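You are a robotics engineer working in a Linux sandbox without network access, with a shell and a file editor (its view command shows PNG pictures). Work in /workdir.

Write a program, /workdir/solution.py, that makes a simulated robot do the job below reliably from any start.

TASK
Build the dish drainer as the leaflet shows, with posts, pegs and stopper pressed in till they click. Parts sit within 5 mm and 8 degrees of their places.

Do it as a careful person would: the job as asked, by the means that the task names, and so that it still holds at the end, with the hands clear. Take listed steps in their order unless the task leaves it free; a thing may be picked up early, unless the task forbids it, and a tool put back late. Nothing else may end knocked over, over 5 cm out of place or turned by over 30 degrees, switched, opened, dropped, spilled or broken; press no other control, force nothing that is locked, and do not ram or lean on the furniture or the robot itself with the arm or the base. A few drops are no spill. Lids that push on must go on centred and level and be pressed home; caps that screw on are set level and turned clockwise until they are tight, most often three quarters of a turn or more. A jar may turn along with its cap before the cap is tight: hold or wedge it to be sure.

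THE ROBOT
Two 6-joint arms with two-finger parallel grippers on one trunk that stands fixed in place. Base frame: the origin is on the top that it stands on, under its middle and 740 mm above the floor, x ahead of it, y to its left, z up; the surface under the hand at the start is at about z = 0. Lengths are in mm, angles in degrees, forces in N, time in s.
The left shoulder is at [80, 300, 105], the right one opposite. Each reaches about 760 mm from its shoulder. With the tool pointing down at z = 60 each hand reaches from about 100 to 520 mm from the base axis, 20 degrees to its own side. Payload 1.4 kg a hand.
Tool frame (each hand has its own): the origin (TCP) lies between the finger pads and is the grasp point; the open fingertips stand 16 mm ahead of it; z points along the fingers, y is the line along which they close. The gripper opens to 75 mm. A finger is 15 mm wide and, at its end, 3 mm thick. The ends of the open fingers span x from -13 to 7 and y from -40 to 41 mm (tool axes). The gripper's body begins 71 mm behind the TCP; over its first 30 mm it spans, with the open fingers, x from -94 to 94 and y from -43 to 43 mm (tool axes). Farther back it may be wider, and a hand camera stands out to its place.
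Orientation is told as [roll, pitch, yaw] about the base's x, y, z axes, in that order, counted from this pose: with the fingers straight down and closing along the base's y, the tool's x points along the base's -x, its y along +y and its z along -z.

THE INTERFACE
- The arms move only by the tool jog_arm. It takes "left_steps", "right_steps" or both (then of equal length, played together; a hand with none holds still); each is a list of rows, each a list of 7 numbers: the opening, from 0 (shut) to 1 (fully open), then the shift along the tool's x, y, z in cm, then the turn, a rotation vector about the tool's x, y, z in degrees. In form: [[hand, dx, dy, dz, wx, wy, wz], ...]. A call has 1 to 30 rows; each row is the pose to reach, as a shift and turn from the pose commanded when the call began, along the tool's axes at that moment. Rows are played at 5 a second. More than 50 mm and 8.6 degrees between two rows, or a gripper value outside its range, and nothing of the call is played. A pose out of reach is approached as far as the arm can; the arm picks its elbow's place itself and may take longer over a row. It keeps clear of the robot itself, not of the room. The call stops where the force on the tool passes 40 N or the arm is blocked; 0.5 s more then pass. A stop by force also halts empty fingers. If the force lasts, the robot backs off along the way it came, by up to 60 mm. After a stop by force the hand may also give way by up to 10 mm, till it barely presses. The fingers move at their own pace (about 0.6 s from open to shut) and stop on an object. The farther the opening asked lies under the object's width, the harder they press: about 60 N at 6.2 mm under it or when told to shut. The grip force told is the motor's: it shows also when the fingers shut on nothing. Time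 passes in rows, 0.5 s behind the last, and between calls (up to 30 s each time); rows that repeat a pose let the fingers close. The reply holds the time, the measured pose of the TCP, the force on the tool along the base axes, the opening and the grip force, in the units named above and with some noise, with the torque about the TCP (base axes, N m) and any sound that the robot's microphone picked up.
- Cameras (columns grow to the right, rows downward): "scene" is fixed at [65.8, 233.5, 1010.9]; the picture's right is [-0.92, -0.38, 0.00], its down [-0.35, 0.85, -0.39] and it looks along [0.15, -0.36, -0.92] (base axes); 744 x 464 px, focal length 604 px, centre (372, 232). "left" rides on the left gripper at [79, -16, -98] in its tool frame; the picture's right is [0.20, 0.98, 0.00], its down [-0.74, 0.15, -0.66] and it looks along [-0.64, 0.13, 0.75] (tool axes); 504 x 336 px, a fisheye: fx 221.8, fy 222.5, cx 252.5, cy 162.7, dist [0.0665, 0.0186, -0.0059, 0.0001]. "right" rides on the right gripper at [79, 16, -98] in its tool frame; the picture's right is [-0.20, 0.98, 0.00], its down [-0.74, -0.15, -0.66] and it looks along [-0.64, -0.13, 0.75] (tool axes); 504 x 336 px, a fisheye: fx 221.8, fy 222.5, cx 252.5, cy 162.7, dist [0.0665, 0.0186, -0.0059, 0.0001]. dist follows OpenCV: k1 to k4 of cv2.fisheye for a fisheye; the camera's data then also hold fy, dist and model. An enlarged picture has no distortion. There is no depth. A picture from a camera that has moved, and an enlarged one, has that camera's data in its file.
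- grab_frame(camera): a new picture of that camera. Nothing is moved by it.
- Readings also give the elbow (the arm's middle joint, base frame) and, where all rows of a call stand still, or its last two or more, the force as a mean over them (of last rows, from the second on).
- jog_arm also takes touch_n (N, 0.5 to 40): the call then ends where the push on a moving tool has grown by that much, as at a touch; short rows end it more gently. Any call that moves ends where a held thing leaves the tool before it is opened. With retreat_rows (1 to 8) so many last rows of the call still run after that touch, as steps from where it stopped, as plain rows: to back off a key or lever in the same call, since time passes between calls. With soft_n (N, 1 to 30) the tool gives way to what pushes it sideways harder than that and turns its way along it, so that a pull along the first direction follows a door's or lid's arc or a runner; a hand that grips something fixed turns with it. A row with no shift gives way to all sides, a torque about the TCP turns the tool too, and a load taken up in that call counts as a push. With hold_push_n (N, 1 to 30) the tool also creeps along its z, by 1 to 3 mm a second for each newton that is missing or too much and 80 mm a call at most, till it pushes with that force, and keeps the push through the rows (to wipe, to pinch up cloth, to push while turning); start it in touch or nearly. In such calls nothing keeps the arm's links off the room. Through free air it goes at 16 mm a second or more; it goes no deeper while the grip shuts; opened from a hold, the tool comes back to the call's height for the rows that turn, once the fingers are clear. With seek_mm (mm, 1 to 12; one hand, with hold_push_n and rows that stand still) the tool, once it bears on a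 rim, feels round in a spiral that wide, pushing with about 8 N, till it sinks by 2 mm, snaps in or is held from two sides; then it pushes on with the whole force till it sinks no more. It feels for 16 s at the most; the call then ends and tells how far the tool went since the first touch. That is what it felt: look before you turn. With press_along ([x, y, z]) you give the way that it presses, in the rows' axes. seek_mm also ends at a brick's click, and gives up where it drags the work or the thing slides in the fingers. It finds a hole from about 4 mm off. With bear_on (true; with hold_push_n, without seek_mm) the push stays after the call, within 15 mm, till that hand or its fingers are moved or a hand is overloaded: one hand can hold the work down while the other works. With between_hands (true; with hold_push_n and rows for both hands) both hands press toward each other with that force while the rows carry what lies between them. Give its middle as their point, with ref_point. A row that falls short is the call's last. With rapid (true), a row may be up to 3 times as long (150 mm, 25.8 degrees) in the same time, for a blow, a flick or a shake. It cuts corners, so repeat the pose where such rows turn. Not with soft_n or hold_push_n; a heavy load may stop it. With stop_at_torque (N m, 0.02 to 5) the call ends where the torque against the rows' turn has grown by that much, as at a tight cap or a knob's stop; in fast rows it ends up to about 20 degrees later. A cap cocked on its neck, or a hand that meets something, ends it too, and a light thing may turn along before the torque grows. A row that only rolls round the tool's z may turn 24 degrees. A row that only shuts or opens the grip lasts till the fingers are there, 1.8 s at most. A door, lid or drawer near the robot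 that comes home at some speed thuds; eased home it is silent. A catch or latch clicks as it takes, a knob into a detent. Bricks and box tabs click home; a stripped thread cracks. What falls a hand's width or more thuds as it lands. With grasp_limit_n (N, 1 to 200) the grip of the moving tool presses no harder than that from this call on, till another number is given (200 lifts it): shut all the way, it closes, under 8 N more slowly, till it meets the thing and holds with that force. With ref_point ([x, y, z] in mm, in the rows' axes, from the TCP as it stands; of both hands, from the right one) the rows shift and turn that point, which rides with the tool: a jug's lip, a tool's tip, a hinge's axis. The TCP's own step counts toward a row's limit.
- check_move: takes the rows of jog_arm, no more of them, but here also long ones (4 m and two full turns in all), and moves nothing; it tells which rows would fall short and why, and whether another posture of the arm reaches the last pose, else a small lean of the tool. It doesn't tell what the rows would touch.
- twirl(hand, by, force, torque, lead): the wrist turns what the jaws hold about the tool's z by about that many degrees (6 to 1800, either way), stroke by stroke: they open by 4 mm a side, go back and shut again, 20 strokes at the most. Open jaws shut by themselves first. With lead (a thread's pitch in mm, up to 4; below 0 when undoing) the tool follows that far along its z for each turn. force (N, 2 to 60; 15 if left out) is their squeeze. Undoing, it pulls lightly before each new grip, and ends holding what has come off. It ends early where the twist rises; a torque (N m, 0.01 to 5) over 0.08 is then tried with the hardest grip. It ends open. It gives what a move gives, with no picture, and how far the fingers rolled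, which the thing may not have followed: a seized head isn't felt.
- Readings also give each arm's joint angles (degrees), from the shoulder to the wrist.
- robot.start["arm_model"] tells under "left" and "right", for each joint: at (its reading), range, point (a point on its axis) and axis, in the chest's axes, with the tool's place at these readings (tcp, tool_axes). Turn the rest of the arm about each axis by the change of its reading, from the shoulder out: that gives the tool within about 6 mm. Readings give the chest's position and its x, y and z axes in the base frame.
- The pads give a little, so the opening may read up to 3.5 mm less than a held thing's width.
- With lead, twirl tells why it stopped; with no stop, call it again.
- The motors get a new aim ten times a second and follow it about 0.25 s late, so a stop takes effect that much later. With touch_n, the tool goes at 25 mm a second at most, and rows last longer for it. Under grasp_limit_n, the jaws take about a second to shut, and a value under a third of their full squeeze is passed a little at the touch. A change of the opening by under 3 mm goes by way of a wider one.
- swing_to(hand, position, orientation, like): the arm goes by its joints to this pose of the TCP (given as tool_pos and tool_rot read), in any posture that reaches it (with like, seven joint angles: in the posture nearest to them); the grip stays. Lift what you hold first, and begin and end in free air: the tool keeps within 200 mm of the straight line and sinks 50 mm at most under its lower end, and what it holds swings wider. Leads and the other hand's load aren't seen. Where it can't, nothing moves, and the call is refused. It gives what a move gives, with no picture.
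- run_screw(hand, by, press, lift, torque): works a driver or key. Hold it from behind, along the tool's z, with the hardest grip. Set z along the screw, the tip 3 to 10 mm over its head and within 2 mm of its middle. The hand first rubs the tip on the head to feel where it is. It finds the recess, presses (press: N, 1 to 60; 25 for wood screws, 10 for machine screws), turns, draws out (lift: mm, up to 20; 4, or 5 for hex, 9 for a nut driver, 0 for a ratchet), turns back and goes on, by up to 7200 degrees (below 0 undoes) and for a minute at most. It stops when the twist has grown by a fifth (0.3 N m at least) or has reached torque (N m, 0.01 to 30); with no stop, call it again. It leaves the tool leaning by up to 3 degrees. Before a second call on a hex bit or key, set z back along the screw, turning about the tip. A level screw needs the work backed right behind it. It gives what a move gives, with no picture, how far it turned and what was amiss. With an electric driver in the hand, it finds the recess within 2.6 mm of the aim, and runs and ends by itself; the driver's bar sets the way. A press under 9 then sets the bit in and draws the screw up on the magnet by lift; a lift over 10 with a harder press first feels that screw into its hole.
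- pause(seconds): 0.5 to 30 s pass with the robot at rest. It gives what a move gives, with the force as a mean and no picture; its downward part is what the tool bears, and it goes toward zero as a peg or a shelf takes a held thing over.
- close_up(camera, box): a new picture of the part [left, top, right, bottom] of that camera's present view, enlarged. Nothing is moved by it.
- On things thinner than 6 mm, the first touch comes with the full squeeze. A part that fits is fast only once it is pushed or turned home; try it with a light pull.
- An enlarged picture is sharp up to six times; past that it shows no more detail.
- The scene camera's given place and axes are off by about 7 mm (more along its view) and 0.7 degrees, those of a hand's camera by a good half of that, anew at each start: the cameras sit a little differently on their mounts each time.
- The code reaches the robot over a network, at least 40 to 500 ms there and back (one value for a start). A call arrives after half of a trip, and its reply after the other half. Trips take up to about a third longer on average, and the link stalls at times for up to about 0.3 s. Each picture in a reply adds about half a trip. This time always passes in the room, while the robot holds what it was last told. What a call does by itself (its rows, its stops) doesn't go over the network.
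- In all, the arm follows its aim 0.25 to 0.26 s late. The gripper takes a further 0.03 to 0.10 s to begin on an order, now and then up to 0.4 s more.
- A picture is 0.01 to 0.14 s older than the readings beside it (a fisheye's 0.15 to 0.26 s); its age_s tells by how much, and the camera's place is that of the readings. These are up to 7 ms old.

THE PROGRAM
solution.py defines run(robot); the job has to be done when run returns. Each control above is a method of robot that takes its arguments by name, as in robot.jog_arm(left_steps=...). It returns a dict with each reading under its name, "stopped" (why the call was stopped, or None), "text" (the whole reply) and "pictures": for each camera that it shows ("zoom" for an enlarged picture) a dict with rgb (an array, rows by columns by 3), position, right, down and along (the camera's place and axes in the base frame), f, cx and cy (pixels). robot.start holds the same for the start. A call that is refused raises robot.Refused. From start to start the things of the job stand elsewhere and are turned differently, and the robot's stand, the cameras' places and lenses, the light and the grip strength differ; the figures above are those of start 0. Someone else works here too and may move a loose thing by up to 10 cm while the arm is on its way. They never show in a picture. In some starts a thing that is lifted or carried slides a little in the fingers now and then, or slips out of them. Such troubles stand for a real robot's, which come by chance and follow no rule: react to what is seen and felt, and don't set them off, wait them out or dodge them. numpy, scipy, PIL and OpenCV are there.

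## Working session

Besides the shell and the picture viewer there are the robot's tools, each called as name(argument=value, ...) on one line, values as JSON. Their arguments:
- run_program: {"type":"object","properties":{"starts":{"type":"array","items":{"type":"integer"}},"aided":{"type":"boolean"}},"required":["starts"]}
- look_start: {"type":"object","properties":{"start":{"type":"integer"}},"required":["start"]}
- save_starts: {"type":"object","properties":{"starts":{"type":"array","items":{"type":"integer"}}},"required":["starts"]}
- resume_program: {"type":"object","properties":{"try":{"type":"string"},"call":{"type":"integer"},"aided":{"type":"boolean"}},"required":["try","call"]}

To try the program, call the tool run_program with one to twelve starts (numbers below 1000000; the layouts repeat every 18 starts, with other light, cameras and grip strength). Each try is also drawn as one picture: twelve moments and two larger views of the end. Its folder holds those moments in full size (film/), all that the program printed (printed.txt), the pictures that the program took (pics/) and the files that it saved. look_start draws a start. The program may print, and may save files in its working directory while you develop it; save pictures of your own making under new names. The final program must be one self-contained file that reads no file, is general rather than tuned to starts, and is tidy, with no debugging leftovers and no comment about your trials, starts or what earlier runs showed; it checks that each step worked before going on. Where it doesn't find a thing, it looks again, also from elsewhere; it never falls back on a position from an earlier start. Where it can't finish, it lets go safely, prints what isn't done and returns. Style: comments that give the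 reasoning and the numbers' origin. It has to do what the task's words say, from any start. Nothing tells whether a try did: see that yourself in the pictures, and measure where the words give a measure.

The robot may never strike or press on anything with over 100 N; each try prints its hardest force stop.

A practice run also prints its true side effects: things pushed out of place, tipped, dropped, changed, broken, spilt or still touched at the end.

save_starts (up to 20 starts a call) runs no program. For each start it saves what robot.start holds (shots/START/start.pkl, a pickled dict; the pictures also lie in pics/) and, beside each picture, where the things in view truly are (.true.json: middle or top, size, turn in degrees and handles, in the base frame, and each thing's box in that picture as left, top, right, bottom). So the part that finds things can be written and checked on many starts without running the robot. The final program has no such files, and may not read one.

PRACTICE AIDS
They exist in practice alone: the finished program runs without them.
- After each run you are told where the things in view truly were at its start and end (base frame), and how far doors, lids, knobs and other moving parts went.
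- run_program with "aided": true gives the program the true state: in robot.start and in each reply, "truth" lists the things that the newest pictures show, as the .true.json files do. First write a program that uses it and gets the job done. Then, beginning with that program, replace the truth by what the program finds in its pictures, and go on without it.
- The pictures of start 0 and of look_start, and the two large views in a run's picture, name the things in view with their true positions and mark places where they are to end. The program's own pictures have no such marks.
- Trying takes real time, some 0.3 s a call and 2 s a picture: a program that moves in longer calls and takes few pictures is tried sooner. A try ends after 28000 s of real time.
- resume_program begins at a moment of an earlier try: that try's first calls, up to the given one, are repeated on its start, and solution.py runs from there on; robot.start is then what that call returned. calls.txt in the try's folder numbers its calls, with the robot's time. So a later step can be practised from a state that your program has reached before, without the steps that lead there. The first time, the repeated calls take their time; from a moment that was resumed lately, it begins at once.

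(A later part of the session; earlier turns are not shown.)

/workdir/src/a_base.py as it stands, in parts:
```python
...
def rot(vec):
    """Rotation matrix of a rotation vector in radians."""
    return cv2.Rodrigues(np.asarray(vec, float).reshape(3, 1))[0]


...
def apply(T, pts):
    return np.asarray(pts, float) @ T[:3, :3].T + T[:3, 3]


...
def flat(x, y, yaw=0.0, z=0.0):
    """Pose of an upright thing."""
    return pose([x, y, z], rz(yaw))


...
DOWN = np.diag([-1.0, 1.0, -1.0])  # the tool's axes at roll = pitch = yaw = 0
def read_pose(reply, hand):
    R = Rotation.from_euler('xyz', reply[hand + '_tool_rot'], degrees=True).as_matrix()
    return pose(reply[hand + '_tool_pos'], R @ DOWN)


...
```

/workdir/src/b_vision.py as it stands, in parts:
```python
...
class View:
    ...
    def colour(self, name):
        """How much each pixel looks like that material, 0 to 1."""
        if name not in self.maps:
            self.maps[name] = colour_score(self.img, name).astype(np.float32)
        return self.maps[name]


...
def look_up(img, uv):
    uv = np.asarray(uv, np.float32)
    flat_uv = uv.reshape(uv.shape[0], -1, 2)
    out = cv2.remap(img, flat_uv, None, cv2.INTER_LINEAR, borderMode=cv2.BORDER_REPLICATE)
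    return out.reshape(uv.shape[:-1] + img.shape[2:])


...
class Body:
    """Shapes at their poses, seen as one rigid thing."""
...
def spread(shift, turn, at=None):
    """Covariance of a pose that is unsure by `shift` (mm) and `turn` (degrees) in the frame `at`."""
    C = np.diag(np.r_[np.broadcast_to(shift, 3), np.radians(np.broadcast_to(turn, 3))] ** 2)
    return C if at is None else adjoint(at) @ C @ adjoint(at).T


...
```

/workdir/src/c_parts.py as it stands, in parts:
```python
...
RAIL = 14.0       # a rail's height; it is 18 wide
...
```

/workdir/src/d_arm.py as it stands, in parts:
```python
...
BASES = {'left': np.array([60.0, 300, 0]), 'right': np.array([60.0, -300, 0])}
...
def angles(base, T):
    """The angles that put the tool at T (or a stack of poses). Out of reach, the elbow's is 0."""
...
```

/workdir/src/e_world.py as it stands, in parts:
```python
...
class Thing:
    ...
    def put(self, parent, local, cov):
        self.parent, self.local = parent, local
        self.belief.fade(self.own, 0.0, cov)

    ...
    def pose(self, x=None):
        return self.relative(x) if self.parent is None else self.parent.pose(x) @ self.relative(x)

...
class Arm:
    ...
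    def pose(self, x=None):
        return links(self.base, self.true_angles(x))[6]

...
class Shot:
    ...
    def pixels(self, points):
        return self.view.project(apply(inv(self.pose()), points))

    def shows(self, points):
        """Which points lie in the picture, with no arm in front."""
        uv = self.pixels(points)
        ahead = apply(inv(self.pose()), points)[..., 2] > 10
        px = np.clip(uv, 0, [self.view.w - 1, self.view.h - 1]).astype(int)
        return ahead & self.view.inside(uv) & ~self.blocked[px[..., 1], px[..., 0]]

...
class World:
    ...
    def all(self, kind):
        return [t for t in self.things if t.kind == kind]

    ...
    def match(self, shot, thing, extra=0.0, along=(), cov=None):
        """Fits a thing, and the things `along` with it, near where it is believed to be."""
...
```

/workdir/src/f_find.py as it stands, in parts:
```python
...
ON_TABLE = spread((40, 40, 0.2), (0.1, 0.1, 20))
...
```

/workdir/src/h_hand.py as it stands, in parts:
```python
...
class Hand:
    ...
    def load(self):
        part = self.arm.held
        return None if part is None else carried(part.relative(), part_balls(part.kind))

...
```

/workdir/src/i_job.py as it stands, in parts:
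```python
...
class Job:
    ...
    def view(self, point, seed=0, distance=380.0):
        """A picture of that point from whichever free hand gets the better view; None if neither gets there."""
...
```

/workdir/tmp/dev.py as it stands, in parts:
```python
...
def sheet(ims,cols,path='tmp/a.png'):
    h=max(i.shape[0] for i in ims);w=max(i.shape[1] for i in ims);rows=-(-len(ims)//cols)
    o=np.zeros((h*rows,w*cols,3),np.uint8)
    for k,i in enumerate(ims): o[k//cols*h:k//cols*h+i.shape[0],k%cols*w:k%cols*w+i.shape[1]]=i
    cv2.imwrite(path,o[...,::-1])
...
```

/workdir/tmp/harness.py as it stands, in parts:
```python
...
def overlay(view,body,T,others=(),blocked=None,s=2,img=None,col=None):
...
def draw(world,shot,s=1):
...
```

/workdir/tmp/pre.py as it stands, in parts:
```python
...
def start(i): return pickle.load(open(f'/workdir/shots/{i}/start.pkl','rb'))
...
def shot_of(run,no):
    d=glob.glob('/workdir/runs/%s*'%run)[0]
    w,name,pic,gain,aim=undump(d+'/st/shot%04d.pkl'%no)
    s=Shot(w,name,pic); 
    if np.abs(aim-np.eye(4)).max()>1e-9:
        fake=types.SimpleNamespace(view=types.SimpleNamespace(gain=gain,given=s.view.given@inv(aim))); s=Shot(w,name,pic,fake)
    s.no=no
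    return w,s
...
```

View /workdir/tmp/a.png

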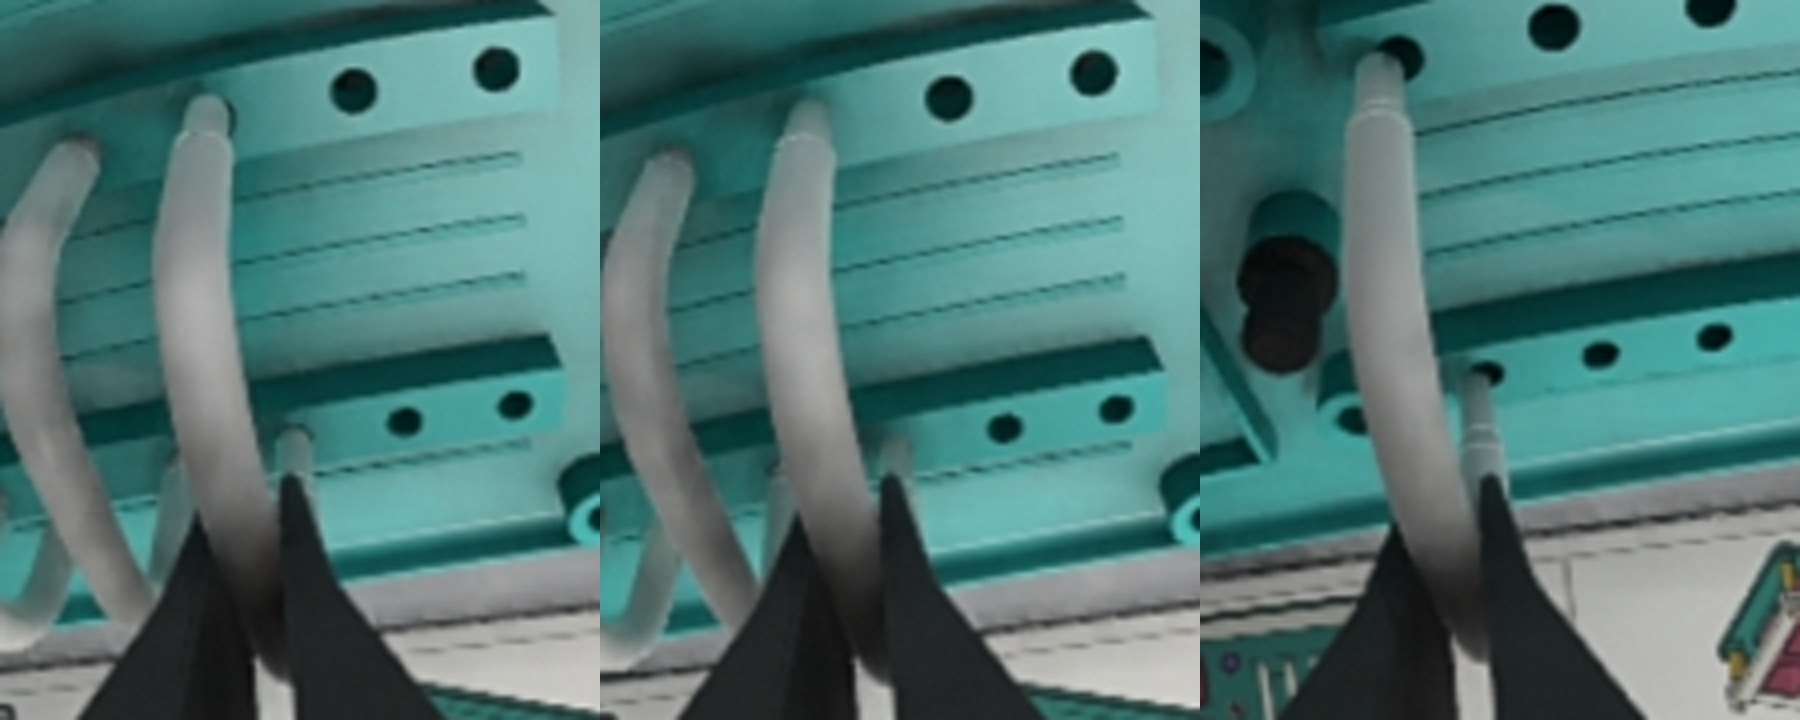

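```bash
cd /workdir; cat > tmp/an7.py <<'E'
exec(open('/workdir/tmp/pre.py').read())
rec=pickle.load(open('/workdir/runs/011_start9/rec.pkl','rb'))
st=start(9)
cmd={h:read_pose(st,h) for h in BASES}; last={h:angles(BASES[h],cmd[h]) for h in BASES}
rows_out=[]
for no,k,a,r,dt in rec:
    if k=='swing_to':
        h=a['hand']; cmd[h]=pose(a['position'],Rotation.from_euler('xyz',a['orientation'],degrees=True).as_matrix()@DOWN)
        q=angles(BASES[h],read_pose(r,h)); print(no,'swing',np.degrees(angles(BASES[h],cmd[h])-q), 'moved',np.degrees(q-last[h])); last[h]=q
    if k!='jog_arm': continue
    h='right' if 'right_steps' in a else 'left'
    P=[cmd[h]@pose(np.array(s[1:4])*10,rot(np.radians(s[4:]))) for s in a[h+'_steps']]
    Q=angles(BASES[h],np.array([cmd[h]]+P)); cmd[h]=P[-1]
    q=angles(BASES[h],read_pose(r,h))
    rest=int((np.abs(Q-Q[-1]).max(1)<1e-6).sum())-1
    d=np.degrees(Q[-1]-Q[max(len(Q)-rest-2,0)])
    if h=='right' and no>14 and no<130: print(no,'rest',rest,'lag',np.degrees(Q[-1]-q),'laststep',d,'moved',np.degrees(q-last[h]),'F',r[h+'_ft_force'],'P' if 'hold_push_n' in a else '')
    last[h]=q
    if r['stopped']: cmd[h]=read_pose(r,h)
E
python3 tmp/an7.py
```

```text
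2 swing [-0.02  0.19 -0.29  0.61 -0.11 -0.02] moved [ 0.02 -0.19  0.29 -0.61  0.11  0.02]
4 swing [-0.08 -0.04 -0.04  0.49  0.01  0.02] moved [ 0.08  0.04  0.04 -0.49 -0.01 -0.02]
16 rest 5 lag [-0.    0.08 -0.11  0.31  0.18  0.33] laststep [ 0.64  0.25 -0.55  0.98  0.37  3.04] moved [ 1.45  0.7  -1.41  0.25  1.07  6.45] F [-0.6, -3.9, -1.0] 
18 rest 5 lag [-0.03 -0.17  0.23 -0.47  0.33  0.4 ] laststep [-0.44 -0.24  0.24 -0.09  0.18  1.47] moved [-0.21 -0.32  0.3  -0.17  0.4   3.13] F [-0.9, 1.5, 0.4] 
20 rest 5 lag [ 0.12  0.11  0.19 -0.59  0.39 -0.36] laststep [-0.01  0.8   0.82 -1.63 -0.   -0.01] moved [-0.23  3.2   4.55 -7.73  0.04 -0.33] F [-1.1, -0.8, 0.6] 
21 rest 4 lag [ 0.05  0.12  0.18 -0.59  0.39 -0.33] laststep [0. 0. 0. 0. 0. 0.] moved [ 0.08 -0.01  0.01 -0.   -0.   -0.02] F [0.1, -1.2, 1.6] 
22 rest 0 lag [ 0.15  0.09 -0.67  1.04  0.43 -0.23] laststep [ 0.   -0.43 -1.22  1.66  0.    0.  ] moved [-0.19 -1.69 -3.04  4.33 -0.01 -0.19] F [-1.1, 0.3, -1.9] 
23 rest 8 lag [ 0.11  0.08  0.47 -0.85 -0.25 -0.51] laststep [-0.17  0.85  2.03 -3.39 -2.62 -3.01] moved [-77.96  11.14 -16.92   6.24  -0.19   0.73] F [0.3, 0.9, 1.8] 
25 rest 5 lag [ 0.13  0.33  0.02 -0.34  0.5   0.61] laststep [ 0.01  0.41  0.55 -0.71  0.1   0.04] moved [-0.03  0.84  2.17 -2.59  0.38  0.07] F [0.0, 0.8, 1.5] 
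27 rest 0 lag [-0.02  0.28  0.07 -0.62  0.5   0.55] laststep [ 0.    0.33  0.37 -0.55  0.01  0.02] moved [ 0.1   0.57  0.84 -0.92  0.1   0.2 ] F [-1.8, 0.2, 1.8] 
28 rest 8 lag [-0.02  0.22 -1.92  1.74  0.58  0.54] laststep [0. 0. 0. 0. 0. 0.] moved [ 0.    0.07  1.99 -2.36 -0.08  0.  ] F [-0.5, 0.0, 4.3] P
30 rest 4 lag [ 0.04 -0.35  0.42 -0.16 -0.   -0.06] laststep [0. 0. 0. 0. 0. 0.] moved [-0.04  0.35 -0.42  0.16  0.    0.06] F [-2.0, -0.5, 0.2] 
31 swing [ 0.03  0.03 -0.02 -0.    0.1   0.03] moved [-0.03 -0.03  0.02  0.   -0.1  -0.03]
32 rest 5 lag [-0.12 -0.42 -0.06  0.32  0.2   0.41] laststep [ 0.02 -0.48 -0.99  1.48  0.    0.02] moved [ 0.57 -2.49 -4.62  7.33  0.43  0.27] F [-0.2, -0.1, -1.6] 
34 rest 8 lag [ 0.04 -0.03  0.24 -0.56 -0.35 -0.53] laststep [-0.17  1.41  1.65 -3.29 -2.65 -3.1 ] moved [-46.35 -22.3   16.56  -0.94  10.91  34.85] F [-0.2, 0.9, 0.2] 
36 rest 5 lag [-0.15  0.29 -0.04 -0.34 -0.1  -0.45] laststep [-0.36  0.68  0.98 -1.75 -0.1  -0.36] moved [-0.88  1.15  6.46 -8.86  0.63 -1.31] F [-0.6, 0.5, 0.7] 
37 rest 4 lag [ 0.06  0.13  0.12 -0.39  0.02 -0.27] laststep [0. 0. 0. 0. 0. 0.] moved [-0.21  0.16 -0.16  0.05 -0.12 -0.18] F [-0.9, 2.7, 1.2] 
38 rest 0 lag [ 0.04 -0.21 -0.35  0.82 -0.04 -0.35] laststep [ 0.   -0.12 -1.48  1.6   0.    0.  ] moved [-0.15 -0.88 -5.5   6.02 -0.13 -0.12] F [-0.2, 0.2, -2.2] 
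39 rest 4 lag [ 0.12  0.45 -0.29  0.   -0.23 -0.48] laststep [-0.    0.93  0.85  0.02 -0.   -0.  ] moved [ 52.73  12.78 -13.43  -2.48 -10.3  -28.67] F [-0.5, 0.7, 1.1] 
40 rest 4 lag [ 0.12  0.45 -0.31  0.03 -0.23 -0.48] laststep [-0. -0.  0. -0. -0. -0.] moved [ 0.    0.    0.02 -0.02  0.    0.  ] F [-0.4, 0.8, 1.3] 
42 rest 5 lag [-0.23  0.2  -0.05 -0.5  -0.41 -0.59] laststep [-0.1   0.19  0.61 -0.65 -0.05 -0.03] moved [-0.36  0.68  1.66 -1.42  0.07  0.09] F [0.5, 0.8, 0.1] 
44 rest 5 lag [ 0.12 -0.03  0.4  -0.79 -0.15 -0.47] laststep [ 0.    0.07  0.83 -0.9   0.    0.  ] moved [ 0.12  0.05 -0.33  0.02 -0.43 -0.18] F [-0.4, 0.0, 0.3] 
46 rest 0 lag [ 0.01  0.04  0.06 -0.58  0.66 -0.4 ] laststep [ 0.05  0.01  0.9  -0.99  0.08  0.01] moved [ 0.29 -0.08  2.09 -2.07  0.21 -0.01] F [0.4, 0.3, 1.2] 
47 rest 8 lag [ 0.17  1.5  -4.62  4.64  0.4  -0.4 ] laststep [0. 0. 0. 0. 0. 0.] moved [-0.16 -1.45  4.68 -5.22  0.26  0.01] F [3.0, 0.5, 9.1] P
49 rest 4 lag [ 0.15  1.52 -4.45  4.57  0.61 -0.33] laststep [0. 0. 0. 0. 0. 0.] moved [ 0.02 -0.03 -0.17  0.07 -0.21 -0.08] F [-0.3, 0.7, 0.7] 
50 swing [0. 0. 0. 0. 0. 0.] moved [0. 0. 0. 0. 0. 0.]
51 rest 5 lag [-0.12 -0.12 -0.12  0.29  0.33  0.67] laststep [ 0.06 -0.67 -0.8   1.47  0.02  0.05] moved [ 0.57 -3.96 -3.55  7.26  0.41  0.14] F [1.3, -0.8, -2.3] 
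53 rest 8 lag [ 0.09  0.31  0.31 -0.84 -0.22 -0.65] laststep [-0.17  1.17  1.65 -3.43 -2.51 -3.21] moved [-46.84  -3.62   3.     8.16  11.2   35.75] F [-0.1, 0.6, 0.8] 
55 rest 5 lag [ 0.06  0.15  0.19 -0.61 -0.2  -0.51] laststep [-0.31  0.59  1.01 -1.66 -0.07 -0.31] moved [-2.58  4.65  3.12 -6.79 -1.36 -2.86] F [0.1, 0.4, 1.1] 
56 rest 4 lag [ 0.04  0.08  0.23 -0.57 -0.2  -0.53] laststep [0. 0. 0. 0. 0. 0.] moved [ 0.02  0.07 -0.03 -0.04  0.    0.02] F [-1.5, 2.8, 0.7] 
57 rest 0 lag [ 0.01 -0.29 -0.06  0.75 -0.18 -0.44] laststep [-0.   -0.12 -1.47  1.59 -0.   -0.  ] moved [-0.01 -0.6  -5.74  5.91 -0.03 -0.1 ] F [1.3, -0.1, -2.6] 
58 rest 2 lag [ 0.11  0.26 -0.27 -0.19 -0.12 -0.33] laststep [ 0.    0.84  1.2   0.03 -0.   -0.  ] moved [ 53.5    6.06  -6.24  -5.55  -8.4  -28.47] F [-1.0, -0.3, 0.4] 
59 rest 6 lag [ 0.11  0.26 -0.29 -0.16 -0.08 -0.23] laststep [-0. -0.  0. -0. -0. -0.] moved [-0.01  0.    0.02 -0.03 -0.04 -0.1 ] F [-2.4, -0.5, 0.4] 
61 rest 5 lag [-0.04  0.07  0.31 -0.85 -0.17  0.41] laststep [-0.06  0.2   0.76 -0.91  0.    0.07] moved [-0.17  0.53  1.09 -1.22  0.09  0.54] F [-0.7, 0.1, 1.1] 
63 rest 5 lag [-0.04 -0.01  0.21 -0.65 -0.17 -0.56] laststep [ 0.    0.07  0.83 -0.9  -0.    0.  ] moved [-0.1  -0.06  0.42 -0.56  0.01 -0.11] F [0.1, 0.1, 1.1] 
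65 rest 0 lag [ 0.09  0.01  0.41 -0.92 -0.1  -0.53] laststep [ 0.    0.03  0.71 -0.79  0.   -0.08] moved [-0.11  0.04  1.23 -1.28 -0.07 -0.19] F [0.4, 0.7, 0.9] 
66 rest 8 lag [ 0.12  4.27 -9.03  9.63  0.1   0.01] laststep [0. 0. 0. 0. 0. 0.] moved [ -0.03  -4.26   9.43 -10.55  -0.2   -0.54] F [5.6, 1.5, 8.7] P
68 rest 4 lag [ 0.28  4.07 -9.34  5.83  0.14  0.02] laststep [0. 0. 0. 0. 0. 0.] moved [-0.16  0.2   0.32  3.81 -0.04 -0.01] F [-0.5, 1.0, 0.8] 
69 swing [-0.02  0.07 -0.15  0.08 -0.01 -0.02] moved [ 0.02 -0.07  0.15 -0.08  0.01  0.02]
70 rest 5 lag [ 0.11 -0.52  0.13  0.32  0.29  0.62] laststep [ 0.09 -0.69 -0.81  1.5   0.03  0.09] moved [ 0.6  -3.52 -3.9   7.4   0.46  0.36] F [0.5, -0.2, -1.0] 
72 rest 7 lag [-0.14  0.43 -0.24 -0.32 -0.64 -0.78] laststep [-0.17  0.85  1.9  -3.43 -2.33 -3.21] moved [-50.81   9.83 -14.88  18.23   3.18  32.69] F [0.3, 0.7, 1.2] 
73 rest 1 lag [-0.14  0.43 -0.24 -0.32 -0.64 -0.78] laststep [0. 0. 0. 0. 0. 0.] moved [0. 0. 0. 0. 0. 0.] F [0.1, 0.9, 1.1] 
75 rest 5 lag [ 0.05  0.22  0.01 -0.5  -0.16 -0.54] laststep [-0.16  0.38  1.2  -1.6  -0.02 -0.16] moved [-0.7   2.13  5.37 -7.25 -0.53 -1.14] F [0.3, 0.4, 1.7] 
76 rest 4 lag [ 0.01  0.09  0.15 -0.57 -0.23 -0.59] laststep [0. 0. 0. 0. 0. 0.] moved [ 0.05  0.14 -0.13  0.07  0.08  0.05] F [-2.9, 3.0, 0.8] 
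77 rest 0 lag [-0.11 -0.18 -0.26  0.62 -0.3  -0.56] laststep [-0.   -0.06 -1.52  1.58 -0.   -0.  ] moved [ 0.09 -0.68 -5.62  6.01 -0.   -0.05] F [0.6, 0.2, -2.7] 
78 rest 1 lag [-0.13  0.2   0.26  0.26  0.22 -0.75] laststep [-0.4   0.38  1.24  0.24  0.34 -0.98] moved [ 54.23   6.79  -9.27   0.39  -4.58 -27.8 ] F [-1.7, -0.2, 0.4] 
79 rest 7 lag [-0.15  0.1   0.35  0.14  0.15 -0.77] laststep [ 0. -0.  0.  0.  0.  0.] moved [ 0.02  0.09 -0.09  0.12  0.07  0.02] F [-2.0, 0.3, 0.8] 
81 rest 5 lag [-0.06  0.53 -0.37 -0.   -0.38 -0.73] laststep [-0.11  0.26  0.48 -0.5  -0.12 -0.14] moved [-0.54  0.29  2.23 -2.1  -0.41 -0.41] F [-0.1, 1.1, 1.2] 
83 rest 5 lag [ 0.17  0.26 -0.28 -0.45 -0.2  -0.27] laststep [-0.    0.01  0.9  -0.91 -0.   -0.  ] moved [ 0.22  0.54 -0.46  0.79 -0.33 -0.43] F [3.5, 1.4, 4.7] 
85 rest 5 lag [ 0.1   0.05 -0.43 -0.05  0.31  0.6 ] laststep [-0.    0.01  0.9  -0.91 -0.   -0.  ] moved [ 0.22 -0.6   0.09 -0.61  0.2   0.46] F [3.6, 0.8, 2.1] 
87 rest 0 lag [ 0.12  0.22 -0.09 -0.29  0.24  0.67] laststep [-0.01  0.12  0.46 -0.45  0.01  0.01] moved [-0.01  0.63  1.02 -1.09  0.14  0.01] F [-1.7, 0.1, -0.1] 
88 rest 8 lag [ 0.5   0.34 -3.15  2.94  0.43  0.47] laststep [0. 0. 0. 0. 0. 0.] moved [-0.39 -0.12  3.06 -3.23 -0.19  0.2 ] F [0.1, 1.1, 10.6] P
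90 rest 4 lag [ 0.54  0.26 -3.53  3.28  0.37  0.5 ] laststep [0. 0. 0. 0. 0. 0.] moved [-0.03  0.09  0.38 -0.34  0.06 -0.03] F [-0.3, 0.2, 1.5] 
91 swing [-0.01  0.03  0.02 -0.02  0.09 -0.01] moved [ 0.01 -0.03 -0.02  0.02 -0.09  0.01]
92 rest 5 lag [ 0.09 -0.24 -0.23  0.48 -0.15  0.4 ] laststep [ 0.04 -0.23 -1.3   1.53  0.01  0.04] moved [ 0.4  -1.4  -6.11  7.35 -0.09  0.39] F [-0.1, -0.3, -2.6] 
94 rest 8 lag [ 0.04  0.35 -0.44  0.04 -0.25 -0.49] laststep [-0.17  0.85  1.65 -3.02 -2.4  -3.35] moved [-49.61  -1.24   1.11   2.37   5.71  32.2 ] F [0.6, 0.0, 1.2] 
96 rest 5 lag [-0.07  0.08  0.13 -0.41 -0.23 -0.4 ] laststep [-0.16  0.32  1.24 -1.58 -0.02 -0.16] moved [-0.61  1.64  5.41 -6.86  0.27 -0.49] F [-0.8, 0.2, 1.6] 
97 rest 4 lag [-0.2   0.12  0.09 -0.34 -0.31 -0.42] laststep [0. 0. 0. 0. 0. 0.] moved [ 0.13 -0.04  0.05 -0.07  0.08  0.02] F [-2.1, 1.0, 1.6] 
98 rest 0 lag [ 0.07 -0.35 -0.48  0.84 -0.28 -0.44] laststep [-0.    0.01 -1.6   1.59  0.   -0.  ] moved [-0.2  -0.17 -5.9   5.85 -0.06 -0.02] F [0.6, 0.5, -2.2] 
99 rest 3 lag [ 0.13  0.23  0.18  0.24  0.46 -0.52] laststep [-0.4   0.38  1.24  0.23  0.34 -0.98] moved [ 53.97   2.    -3.49  -1.28  -4.78 -28.41] F [1.2, 0.6, 1.3] 
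100 rest 5 lag [ 0.15  0.17  0.25  0.14  0.5  -0.5 ] laststep [-0. -0.  0. -0. -0. -0.] moved [-0.02  0.06 -0.07  0.1  -0.04 -0.02] F [0.7, 1.2, 1.5] 
102 rest 5 lag [ 0.11  0.25  0.11 -0.34 -0.16 -0.41] laststep [-0.04  0.55  0.08 -0.12 -0.13  0.01] moved [-0.11  1.46  0.49 -0.45 -0.58 -0.01] F [-0.7, 0.5, 0.8] 
104 rest 0 lag [ 0.07  0.52  0.5  -1.05 -0.17  0.6 ] laststep [-0.02  0.06  0.74 -0.8  -0.03  0.04] moved [ 0.01 -0.18  1.15 -0.87 -0.02  0.12] F [0.4, 0.4, 14.4] 
105 rest 8 lag [-0.05  2.05 -1.71  0.84  0.13  0.15] laststep [0. 0. 0. 0. 0. 0.] moved [ 0.12 -1.54  2.21 -1.89 -0.31  0.45] F [1.4, -1.0, 7.9] P
107 rest 4 lag [-0.19  1.69 -1.48  0.4   0.04  0.18] laststep [0. 0. 0. 0. 0. 0.] moved [ 0.13  0.37 -0.23  0.44  0.09 -0.03] F [-0.8, -1.0, 0.7] 
108 swing [ 0.04  0.09 -0.06  0.1   0.06  0.04] moved [-0.04 -0.09  0.06 -0.1  -0.06 -0.04]
109 rest 5 lag [-0.13 -0.28 -0.27  0.45  0.29  0.37] laststep [ 0.04 -0.09 -1.49  1.59  0.01  0.04] moved [ 0.55 -0.89 -6.81  7.5   0.37  0.42] F [0.6, 0.2, -1.5] 
111 rest 8 lag [ 0.05  0.25 -0.3   0.22 -0.27 -0.41] laststep [-0.17  0.85  2.11 -3.16 -2.43 -3.1 ] moved [-50.64   4.13  -2.27   0.5    5.51  31.59] F [-4.7, 2.2, -1.5] 
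113 rest 5 lag [ 0.02  0.29  0.2  -0.43 -0.32 -0.3 ] laststep [-0.14  0.22  1.36 -1.59 -0.01 -0.14] moved [-1.02  1.83  4.47 -5.51 -0.72 -1.29] F [-0.3, 0.1, 1.9] 
114 rest 5 lag [ 0.11  0.11 -0.05 -0.26 -0.07  0.68] laststep [ 0.    0.05  0.27 -0.34 -0.06  1.02] moved [-0.09  0.23  0.52 -0.5  -0.31  0.05] F [1.0, -0.8, 1.1] 
115 rest 4 lag [ 0.09  0.2  -0.18 -0.16 -0.01  0.67] laststep [0. 0. 0. 0. 0. 0.] moved [ 0.02 -0.09  0.12 -0.11 -0.06  0.01] F [3.1, -0.6, 2.0] 
116 rest 0 lag [-0.12  0.32 -0.61  1.08 -0.22  0.65] laststep [ 0.    0.57 -1.72  1.64  0.    0.  ] moved [ 0.12 -0.09 -6.21  5.75  0.08  0.05] F [-3.1, 0.9, -1.7] 
117 rest 4 lag [-0.09  0.01  0.46  0.04  0.29 -0.48] laststep [-0.4   0.38  1.24  0.23  0.34 -0.98] moved [ 54.95  -2.28   2.88  -3.47  -3.26 -27.34] F [-2.9, 0.4, -0.1] 
118 rest 4 lag [-0.09  0.01  0.43  0.06  0.29 -0.48] laststep [ 0.  0. -0. -0.  0.  0.] moved [ 0.   -0.    0.03 -0.02  0.    0.  ] F [-1.9, -1.4, -0.1] 
120 rest 5 lag [ 0.01  0.32  0.55 -1.11  0.12 -0.4 ] laststep [-0.09 -0.04  0.91 -0.88 -0.03 -0.09] moved [-0.45 -0.84  2.59 -1.88 -0.54 -0.24] F [2.2, 1.7, 10.9] 
122 rest 5 lag [-0.02  0.51  1.02 -1.03  0.43 -0.35] laststep [-0.   -0.11  0.93 -0.91 -0.   -0.  ] moved [ 0.39  0.3  -0.25 -0.51  0.43 -0.05] F [2.2, 0.1, 16.6] 
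124 rest 5 lag [-0.04  0.93  1.04 -0.69 -0.27 -0.37] laststep [-0.   -0.07  0.93 -0.91 -0.   -0.  ] moved [ 0.15 -0.18  0.46 -0.55  0.13  0.03] F [0.6, -0.8, 21.2] 
126 rest 5 lag [ 0.01  1.26  0.9  -0.46 -0.22 -0.21] laststep [-0.   -0.03  0.96 -0.92 -0.   -0.  ] moved [-0.8   2.39 -3.07  3.29 -1.56 -0.19] F [0.9, 0.0, 24.0] 
128 rest 5 lag [ 0.02  1.25  1.19 -0.4  -0.24  0.79] laststep [-0.   -0.03  0.95 -0.92 -0.   -0.  ] moved [-0.02  0.42 -0.13  0.21 -0.1   0.11] F [0.5, 1.0, 26.8] 
129 rest 0 lag [0.04 2.27 0.72 0.32 0.08 0.72] laststep [ 0.02  0.13  0.59 -0.49  0.    0.04] moved [ 0.26 -0.9   2.21 -2.24 -0.32  0.22] F [1.2, -0.1, 34.4] 
133 swing [ 0.01  0.    0.09 -0.09 -0.01 -0.09] moved [-0.01 -0.   -0.09  0.09  0.01  0.09]
156 swing [ 0.01  0.03 -0.06  0.03  0.    0.  ] moved [-0.01 -0.03  0.06 -0.03 -0.   -0.  ]
```

```bash
cd /workdir; cat > tmp/v.py <<'E'
exec(open('/workdir/tmp/pre.py').read())
w,s=shot_of('011',161)
print(s.view.gain)
sheet([draw(w,s,2),cv2.resize((s.view.colour('yellow')*255).astype(np.uint8),None,fx=2,fy=2)[...,None].repeat(3,2)],2)
E
python3 tmp/v.py; grep -v "lag\|route" runs/012_start3/log.txt | grep -i "rail\|look at" | cut -c1-200 | head -70
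```

```text
[164.93 166.68 168.14]
[10 24]   try long rail [417. 276.] -90 -> [416.25 277.39   0.49] -90 0.51 46 False
[10 24]   try long rail [312. 276.] -90 -> [313.46 278.78   0.29] -90 0.56 52 False
[10 24]   try long rail [ 291. -129.] -2 -> [ 288.82 -131.16   -0.07] -1 0.6 61 False
[10 25]   try short rail [ 348. -132.] 0 -> [ 348.99 -131.85    0.03] -1 1.0 66 True
[10 25]   try short rail [ -15. -213.] -90 -> [ -13.12 -211.6    -0.69] -90 1.0 72 True
[10 28]  look at [ 174. -321.   10.] ['long rail', 'long rail']
[13 44]   see left short rail 1.0 18 [ 0.21  0.03 -0.01 -0.    0.   -0.01] [ 352.63 -126.04   -0.01] True
[13 44]   see left short rail 1.0 36 [-0.14 -0.31  0.99 -0.11  0.01 -0.04] [ -10.31 -205.3     0.02] True
[13 45]   try long rail [ 222. -354.] -90 -> [ 220.36 -354.88   -0.11] -90 0.98 95 False
[13 45]   try long rail [ 183. -357.] -90 -> [ 184.63 -355.65   -1.06] -89 0.97 94 False
[13 46]  look at [ 220.36 -354.88   -0.11] ['long rail', 'long rail']
[15 51]   see left short rail 1.0 42 [-0.02  0.17 -0.1  -0.01 -0.   -0.01] [ 352.51 -125.72   -0.02] True
[15 52]   see left short rail 1.0 50 [-0.12 -0.1   0.15 -0.01  0.02  0.02] [ -10.59 -204.85    0.03] True
[15 53]   try long rail [ 222. -354.] -90 -> [ 220.66 -354.87   -1.03] -90 0.97 95 False
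[15 53]   try long rail [ 183. -354.] -90 -> [ 184.83 -353.95   -0.1 ] -89 0.97 93 False
[15 53]   try long rail [ 219. -510.] 88 -> [ 220.7  -510.     -0.13] 90 0.43 34 False
[15 54]  look at [ 111. -606.   10.] ['long rail', 'long rail']
[17 62]  look at [ 220.66 -354.87   -1.03] ['long rail', 'long rail']
[17 63]  look at [441.  27.  10.] ['long rail', 'long rail']
[21 79]   see right short rail 1.0 52 [-0.35  0.24 -0.37  0.04  0.13  0.11] [ 358.76 -128.33   -0.04] True
[21 79]   see right short rail 1.0 51 [-0.19 -0.49  1.38 -0.2  -0.06 -0.03] [  -2.89 -211.77    0.05] True
[21 81]  look at [ 342. -690.   10.] ['long rail', 'long rail']
[23 89]   try long rail [ 195. -429.] -88 -> [ 195.07 -429.     -0.43] -88 0.66 60 False
[23 89]   try long rail [ 231. -438.] -88 -> [ 230.47 -438.01   -0.13] -89 0.63 60 False
[23 89]   try long rail [ 225. -282.] -88 -> [ 228.33 -284.96   -0.75] -89 0.76 29 False
[23 90]  look at [ 228.33 -284.96   -0.75] ['long rail', 'long rail']
[23 90]  look at [318.  33.  10.] ['long rail', 'long rail']
[25 98]   see right short rail 0.98 59 [-0.11  0.01 -0.12 -0.    0.03  0.04] [ 358.94 -128.75   -0.08] True
[25 100]   try long rail [ 231. -360.] -90 -> [ 230.19 -360.32   -0.86] -89 1.0 101 True
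[25 101]   try long rail [ 195. -357.] -88 -> [ 194.71 -359.53    1.75] -89 1.0 87 False
[25 101]   try long rail [423. 267.] -90 -> [423.5  265.77  -0.13] -90 0.55 47 False
[25 102]  look at [ 492. -606.   10.] ['long rail']
[27 109]   see right long rail 1.0 67 [-0.33 -0.46  0.27 -0.01 -0.01 -0.08] [ 230.19 -359.79    0.06] True
[27 111]   try long rail [ 195. -423.] -88 -> [ 195.41 -422.99   -0.09] -89 0.71 56 False
[27 111]   try long rail [ 198. -267.] 88 -> [ 192.69 -267.12    1.14] 91 0.76 25 False
[27 112]  look at [ 194.71 -359.53    1.75] ['long rail']
[30 124]   see left long rail 0.96 93 [ 0.02  0.01 -0.01  0.    0.01  0.  ] [ 230.27 -359.64    0.05] True
[30 125]   see left short rail 1.0 38 [ 0.03  0.02 -0.02  0.   -0.   -0.01] [ 359.07 -128.69   -0.08] True
[30 125]   see left short rail 1.0 62 [ 0.06 -0.13  0.32 -0.04  0.    0.05] [  -2.83 -213.11    0.08] True
[30 126]   try long rail [ 195. -360.] -88 -> [ 194.48 -360.15   -0.07] -89 0.98 95 False
[30 126]   try long rail [ 189. -204.] -88 -> [ 190.46 -203.98    0.27] -88 0.44 50 False
[30 126]   try long rail [ 198. -516.] -88 -> [ 198.28 -515.99    0.23] -89 0.41 32 False
[30 127]  look at [ 194.48 -360.15   -0.07] ['long rail']
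[30 127]  look at [ -18. -294.   10.] ['long rail']
[32 133]   see left short rail 1.0 65 [ 1.27 -3.46  2.11 -0.11 -0.28 -0.23] [  -3.3  -213.32    0.08] True
[32 134]  look at [ 489. -345.   10.] ['long rail']
[34 139]   see right long rail 1.0 64 [ 0.16 -0.28  0.19 -0.01  0.01  0.04] [ 230.38 -359.02    0.08] True
[34 139]   see right short rail 1.0 57 [-0.02 -0.47 -0.48 -0.04  0.04 -0.03] [ 358.25 -127.71   -0.18] True
[34 139]   see right short rail 0.39 13 [-0.03 -0.14  0.45 -0.05  0.   -0.  ] [  -3.26 -213.32    0.08] False
[34 141]   try long rail [ 189. -234.] -88 -> [ 190.04 -233.98   -0.12] -88 0.6 54 False
[34 141]   try long rail [ 195. -390.] -88 -> [ 195.42 -360.75    2.08] -88 1.0 60 False
[34 141]  look at [ 195.42 -360.75    2.08] ['long rail']
sol.Trouble: not found: long rail
```

View /workdir/tmp/a.png

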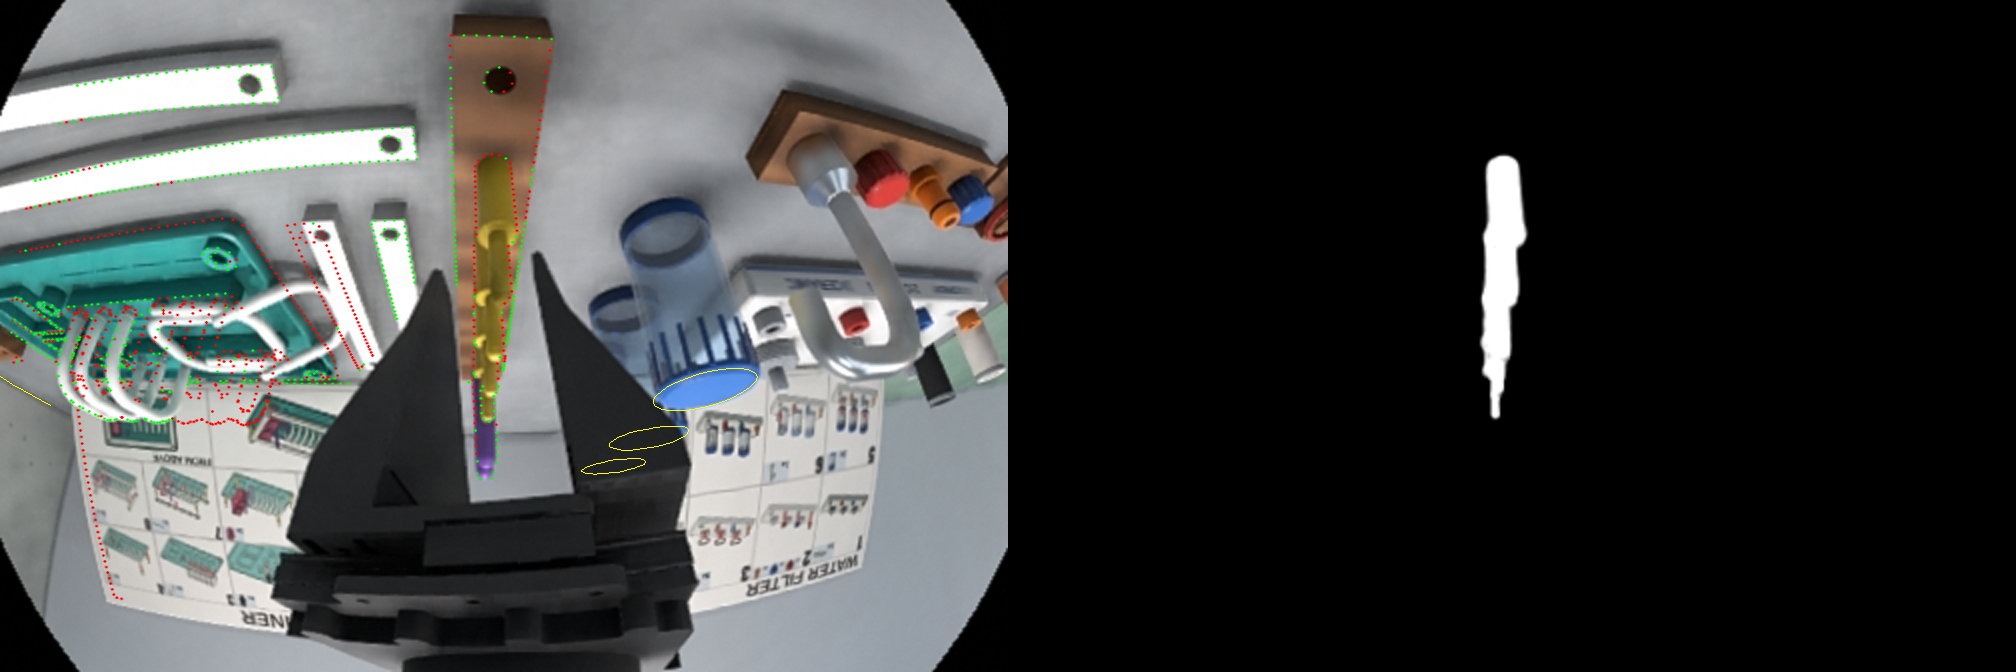

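```bash
cd /workdir; cat > tmp/v.py <<'E'
exec(open('/workdir/tmp/pre.py').read())
ims=[]
for no,T in ((13,flat(184.6,-355.6,-89)),(15,flat(184.8,-354,-89)),(25,flat(194.7,-359.5,-89)),(30,flat(194.5,-360.1,-89))):
    w,s=shot_of('012',no)
    th=w.all('long rail')[1]; th.put(None,T,ON_TABLE)
    fit=w.match(s,th,cov=spread((7,7,4),(.7,.7,6))); there=s.pose()@fit.T
    hole=143
    points = apply(there, [[(x, 0, RAIL) for x in (-hole, *np.linspace(10 - hole, hole - 10, 40), hole)]])
    level = look_up(s.view.img.min(-1), s.pixels(points))[0]
    print(no,fit.share,fit.count,s.shows(points).astype(int),level)
    im=cv2.resize(np.where(s.blocked[...,None],s.view.rgb//2+[60,0,0],s.view.rgb).astype(np.uint8),None,fx=2,fy=2,interpolation=cv2.INTER_CUBIC)
    ims.append(overlay(s.view,Body(th.shape),fit.T,(),s.blocked,2,im))
sheet(ims,2)
E
python3 tmp/v.py
```

```text
13 0.9693877551020408 95 [[1 1 1 1 1 1 1 1 1 1 1 1 1 1 1 1 1 1 1 1 1 1 1 1 1 1 1 1 1 1 1 1 1 1 1 1 1 1 1 1 1 1]] [0.81 1.69 1.69 1.69 1.68 1.68 1.68 1.67 1.66 1.64 1.63 1.63 1.62 1.61 1.61 1.6  1.6  1.58 1.57 1.57 1.56 1.56 1.56 1.55 1.54 1.53 1.53 1.52 1.51 1.51 1.51 1.52 1.52 1.52 1.52 1.52 1.51 1.5  1.49
 1.48 1.43 1.2 ]
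15 0.96875 93 [[1 1 1 1 1 1 1 1 1 1 1 1 1 1 1 1 1 1 1 1 1 1 1 1 1 1 1 1 1 1 1 1 1 1 1 1 1 1 1 1 1 1]] [0.74 1.63 1.63 1.63 1.61 1.6  1.59 1.58 1.57 1.56 1.56 1.55 1.55 1.55 1.55 1.53 1.52 1.51 1.5  1.49 1.49 1.47 1.45 1.45 1.45 1.44 1.45 1.45 1.46 1.46 1.46 1.46 1.46 1.47 1.46 1.45 1.45 1.44 1.43
 1.42 1.34 1.13]
25 1.0 101 [[1 1 1 1 1 1 1 1 1 1 1 1 1 1 1 1 1 1 1 1 1 1 1 1 1 1 1 1 1 1 1 1 1 1 1 1 1 1 1 1 1 1]] [0.5  1.38 1.37 1.35 1.35 1.36 1.35 1.37 1.37 1.36 1.35 1.35 1.35 1.35 1.36 1.36 1.35 1.35 1.35 1.35 1.36 1.37 1.37 1.37 1.38 1.39 1.38 1.38 1.39 1.39 1.39 1.39 1.4  1.4  1.41 1.41 1.4  1.41 1.41
 1.41 1.39 0.95]
30 0.979381443298969 95 [[1 1 1 1 1 1 1 1 1 1 1 1 1 1 1 1 1 1 1 1 1 1 1 1 1 1 1 1 1 1 1 1 1 1 1 1 1 1 1 1 1 1]] [0.74 1.51 1.51 1.51 1.51 1.51 1.5  1.49 1.48 1.47 1.46 1.45 1.43 1.43 1.41 1.41 1.39 1.38 1.37 1.37 1.36 1.35 1.35 1.34 1.33 1.33 1.33 1.35 1.36 1.36 1.36 1.36 1.36 1.35 1.35 1.35 1.35 1.36 1.36
 1.36 1.25 1.01]
```

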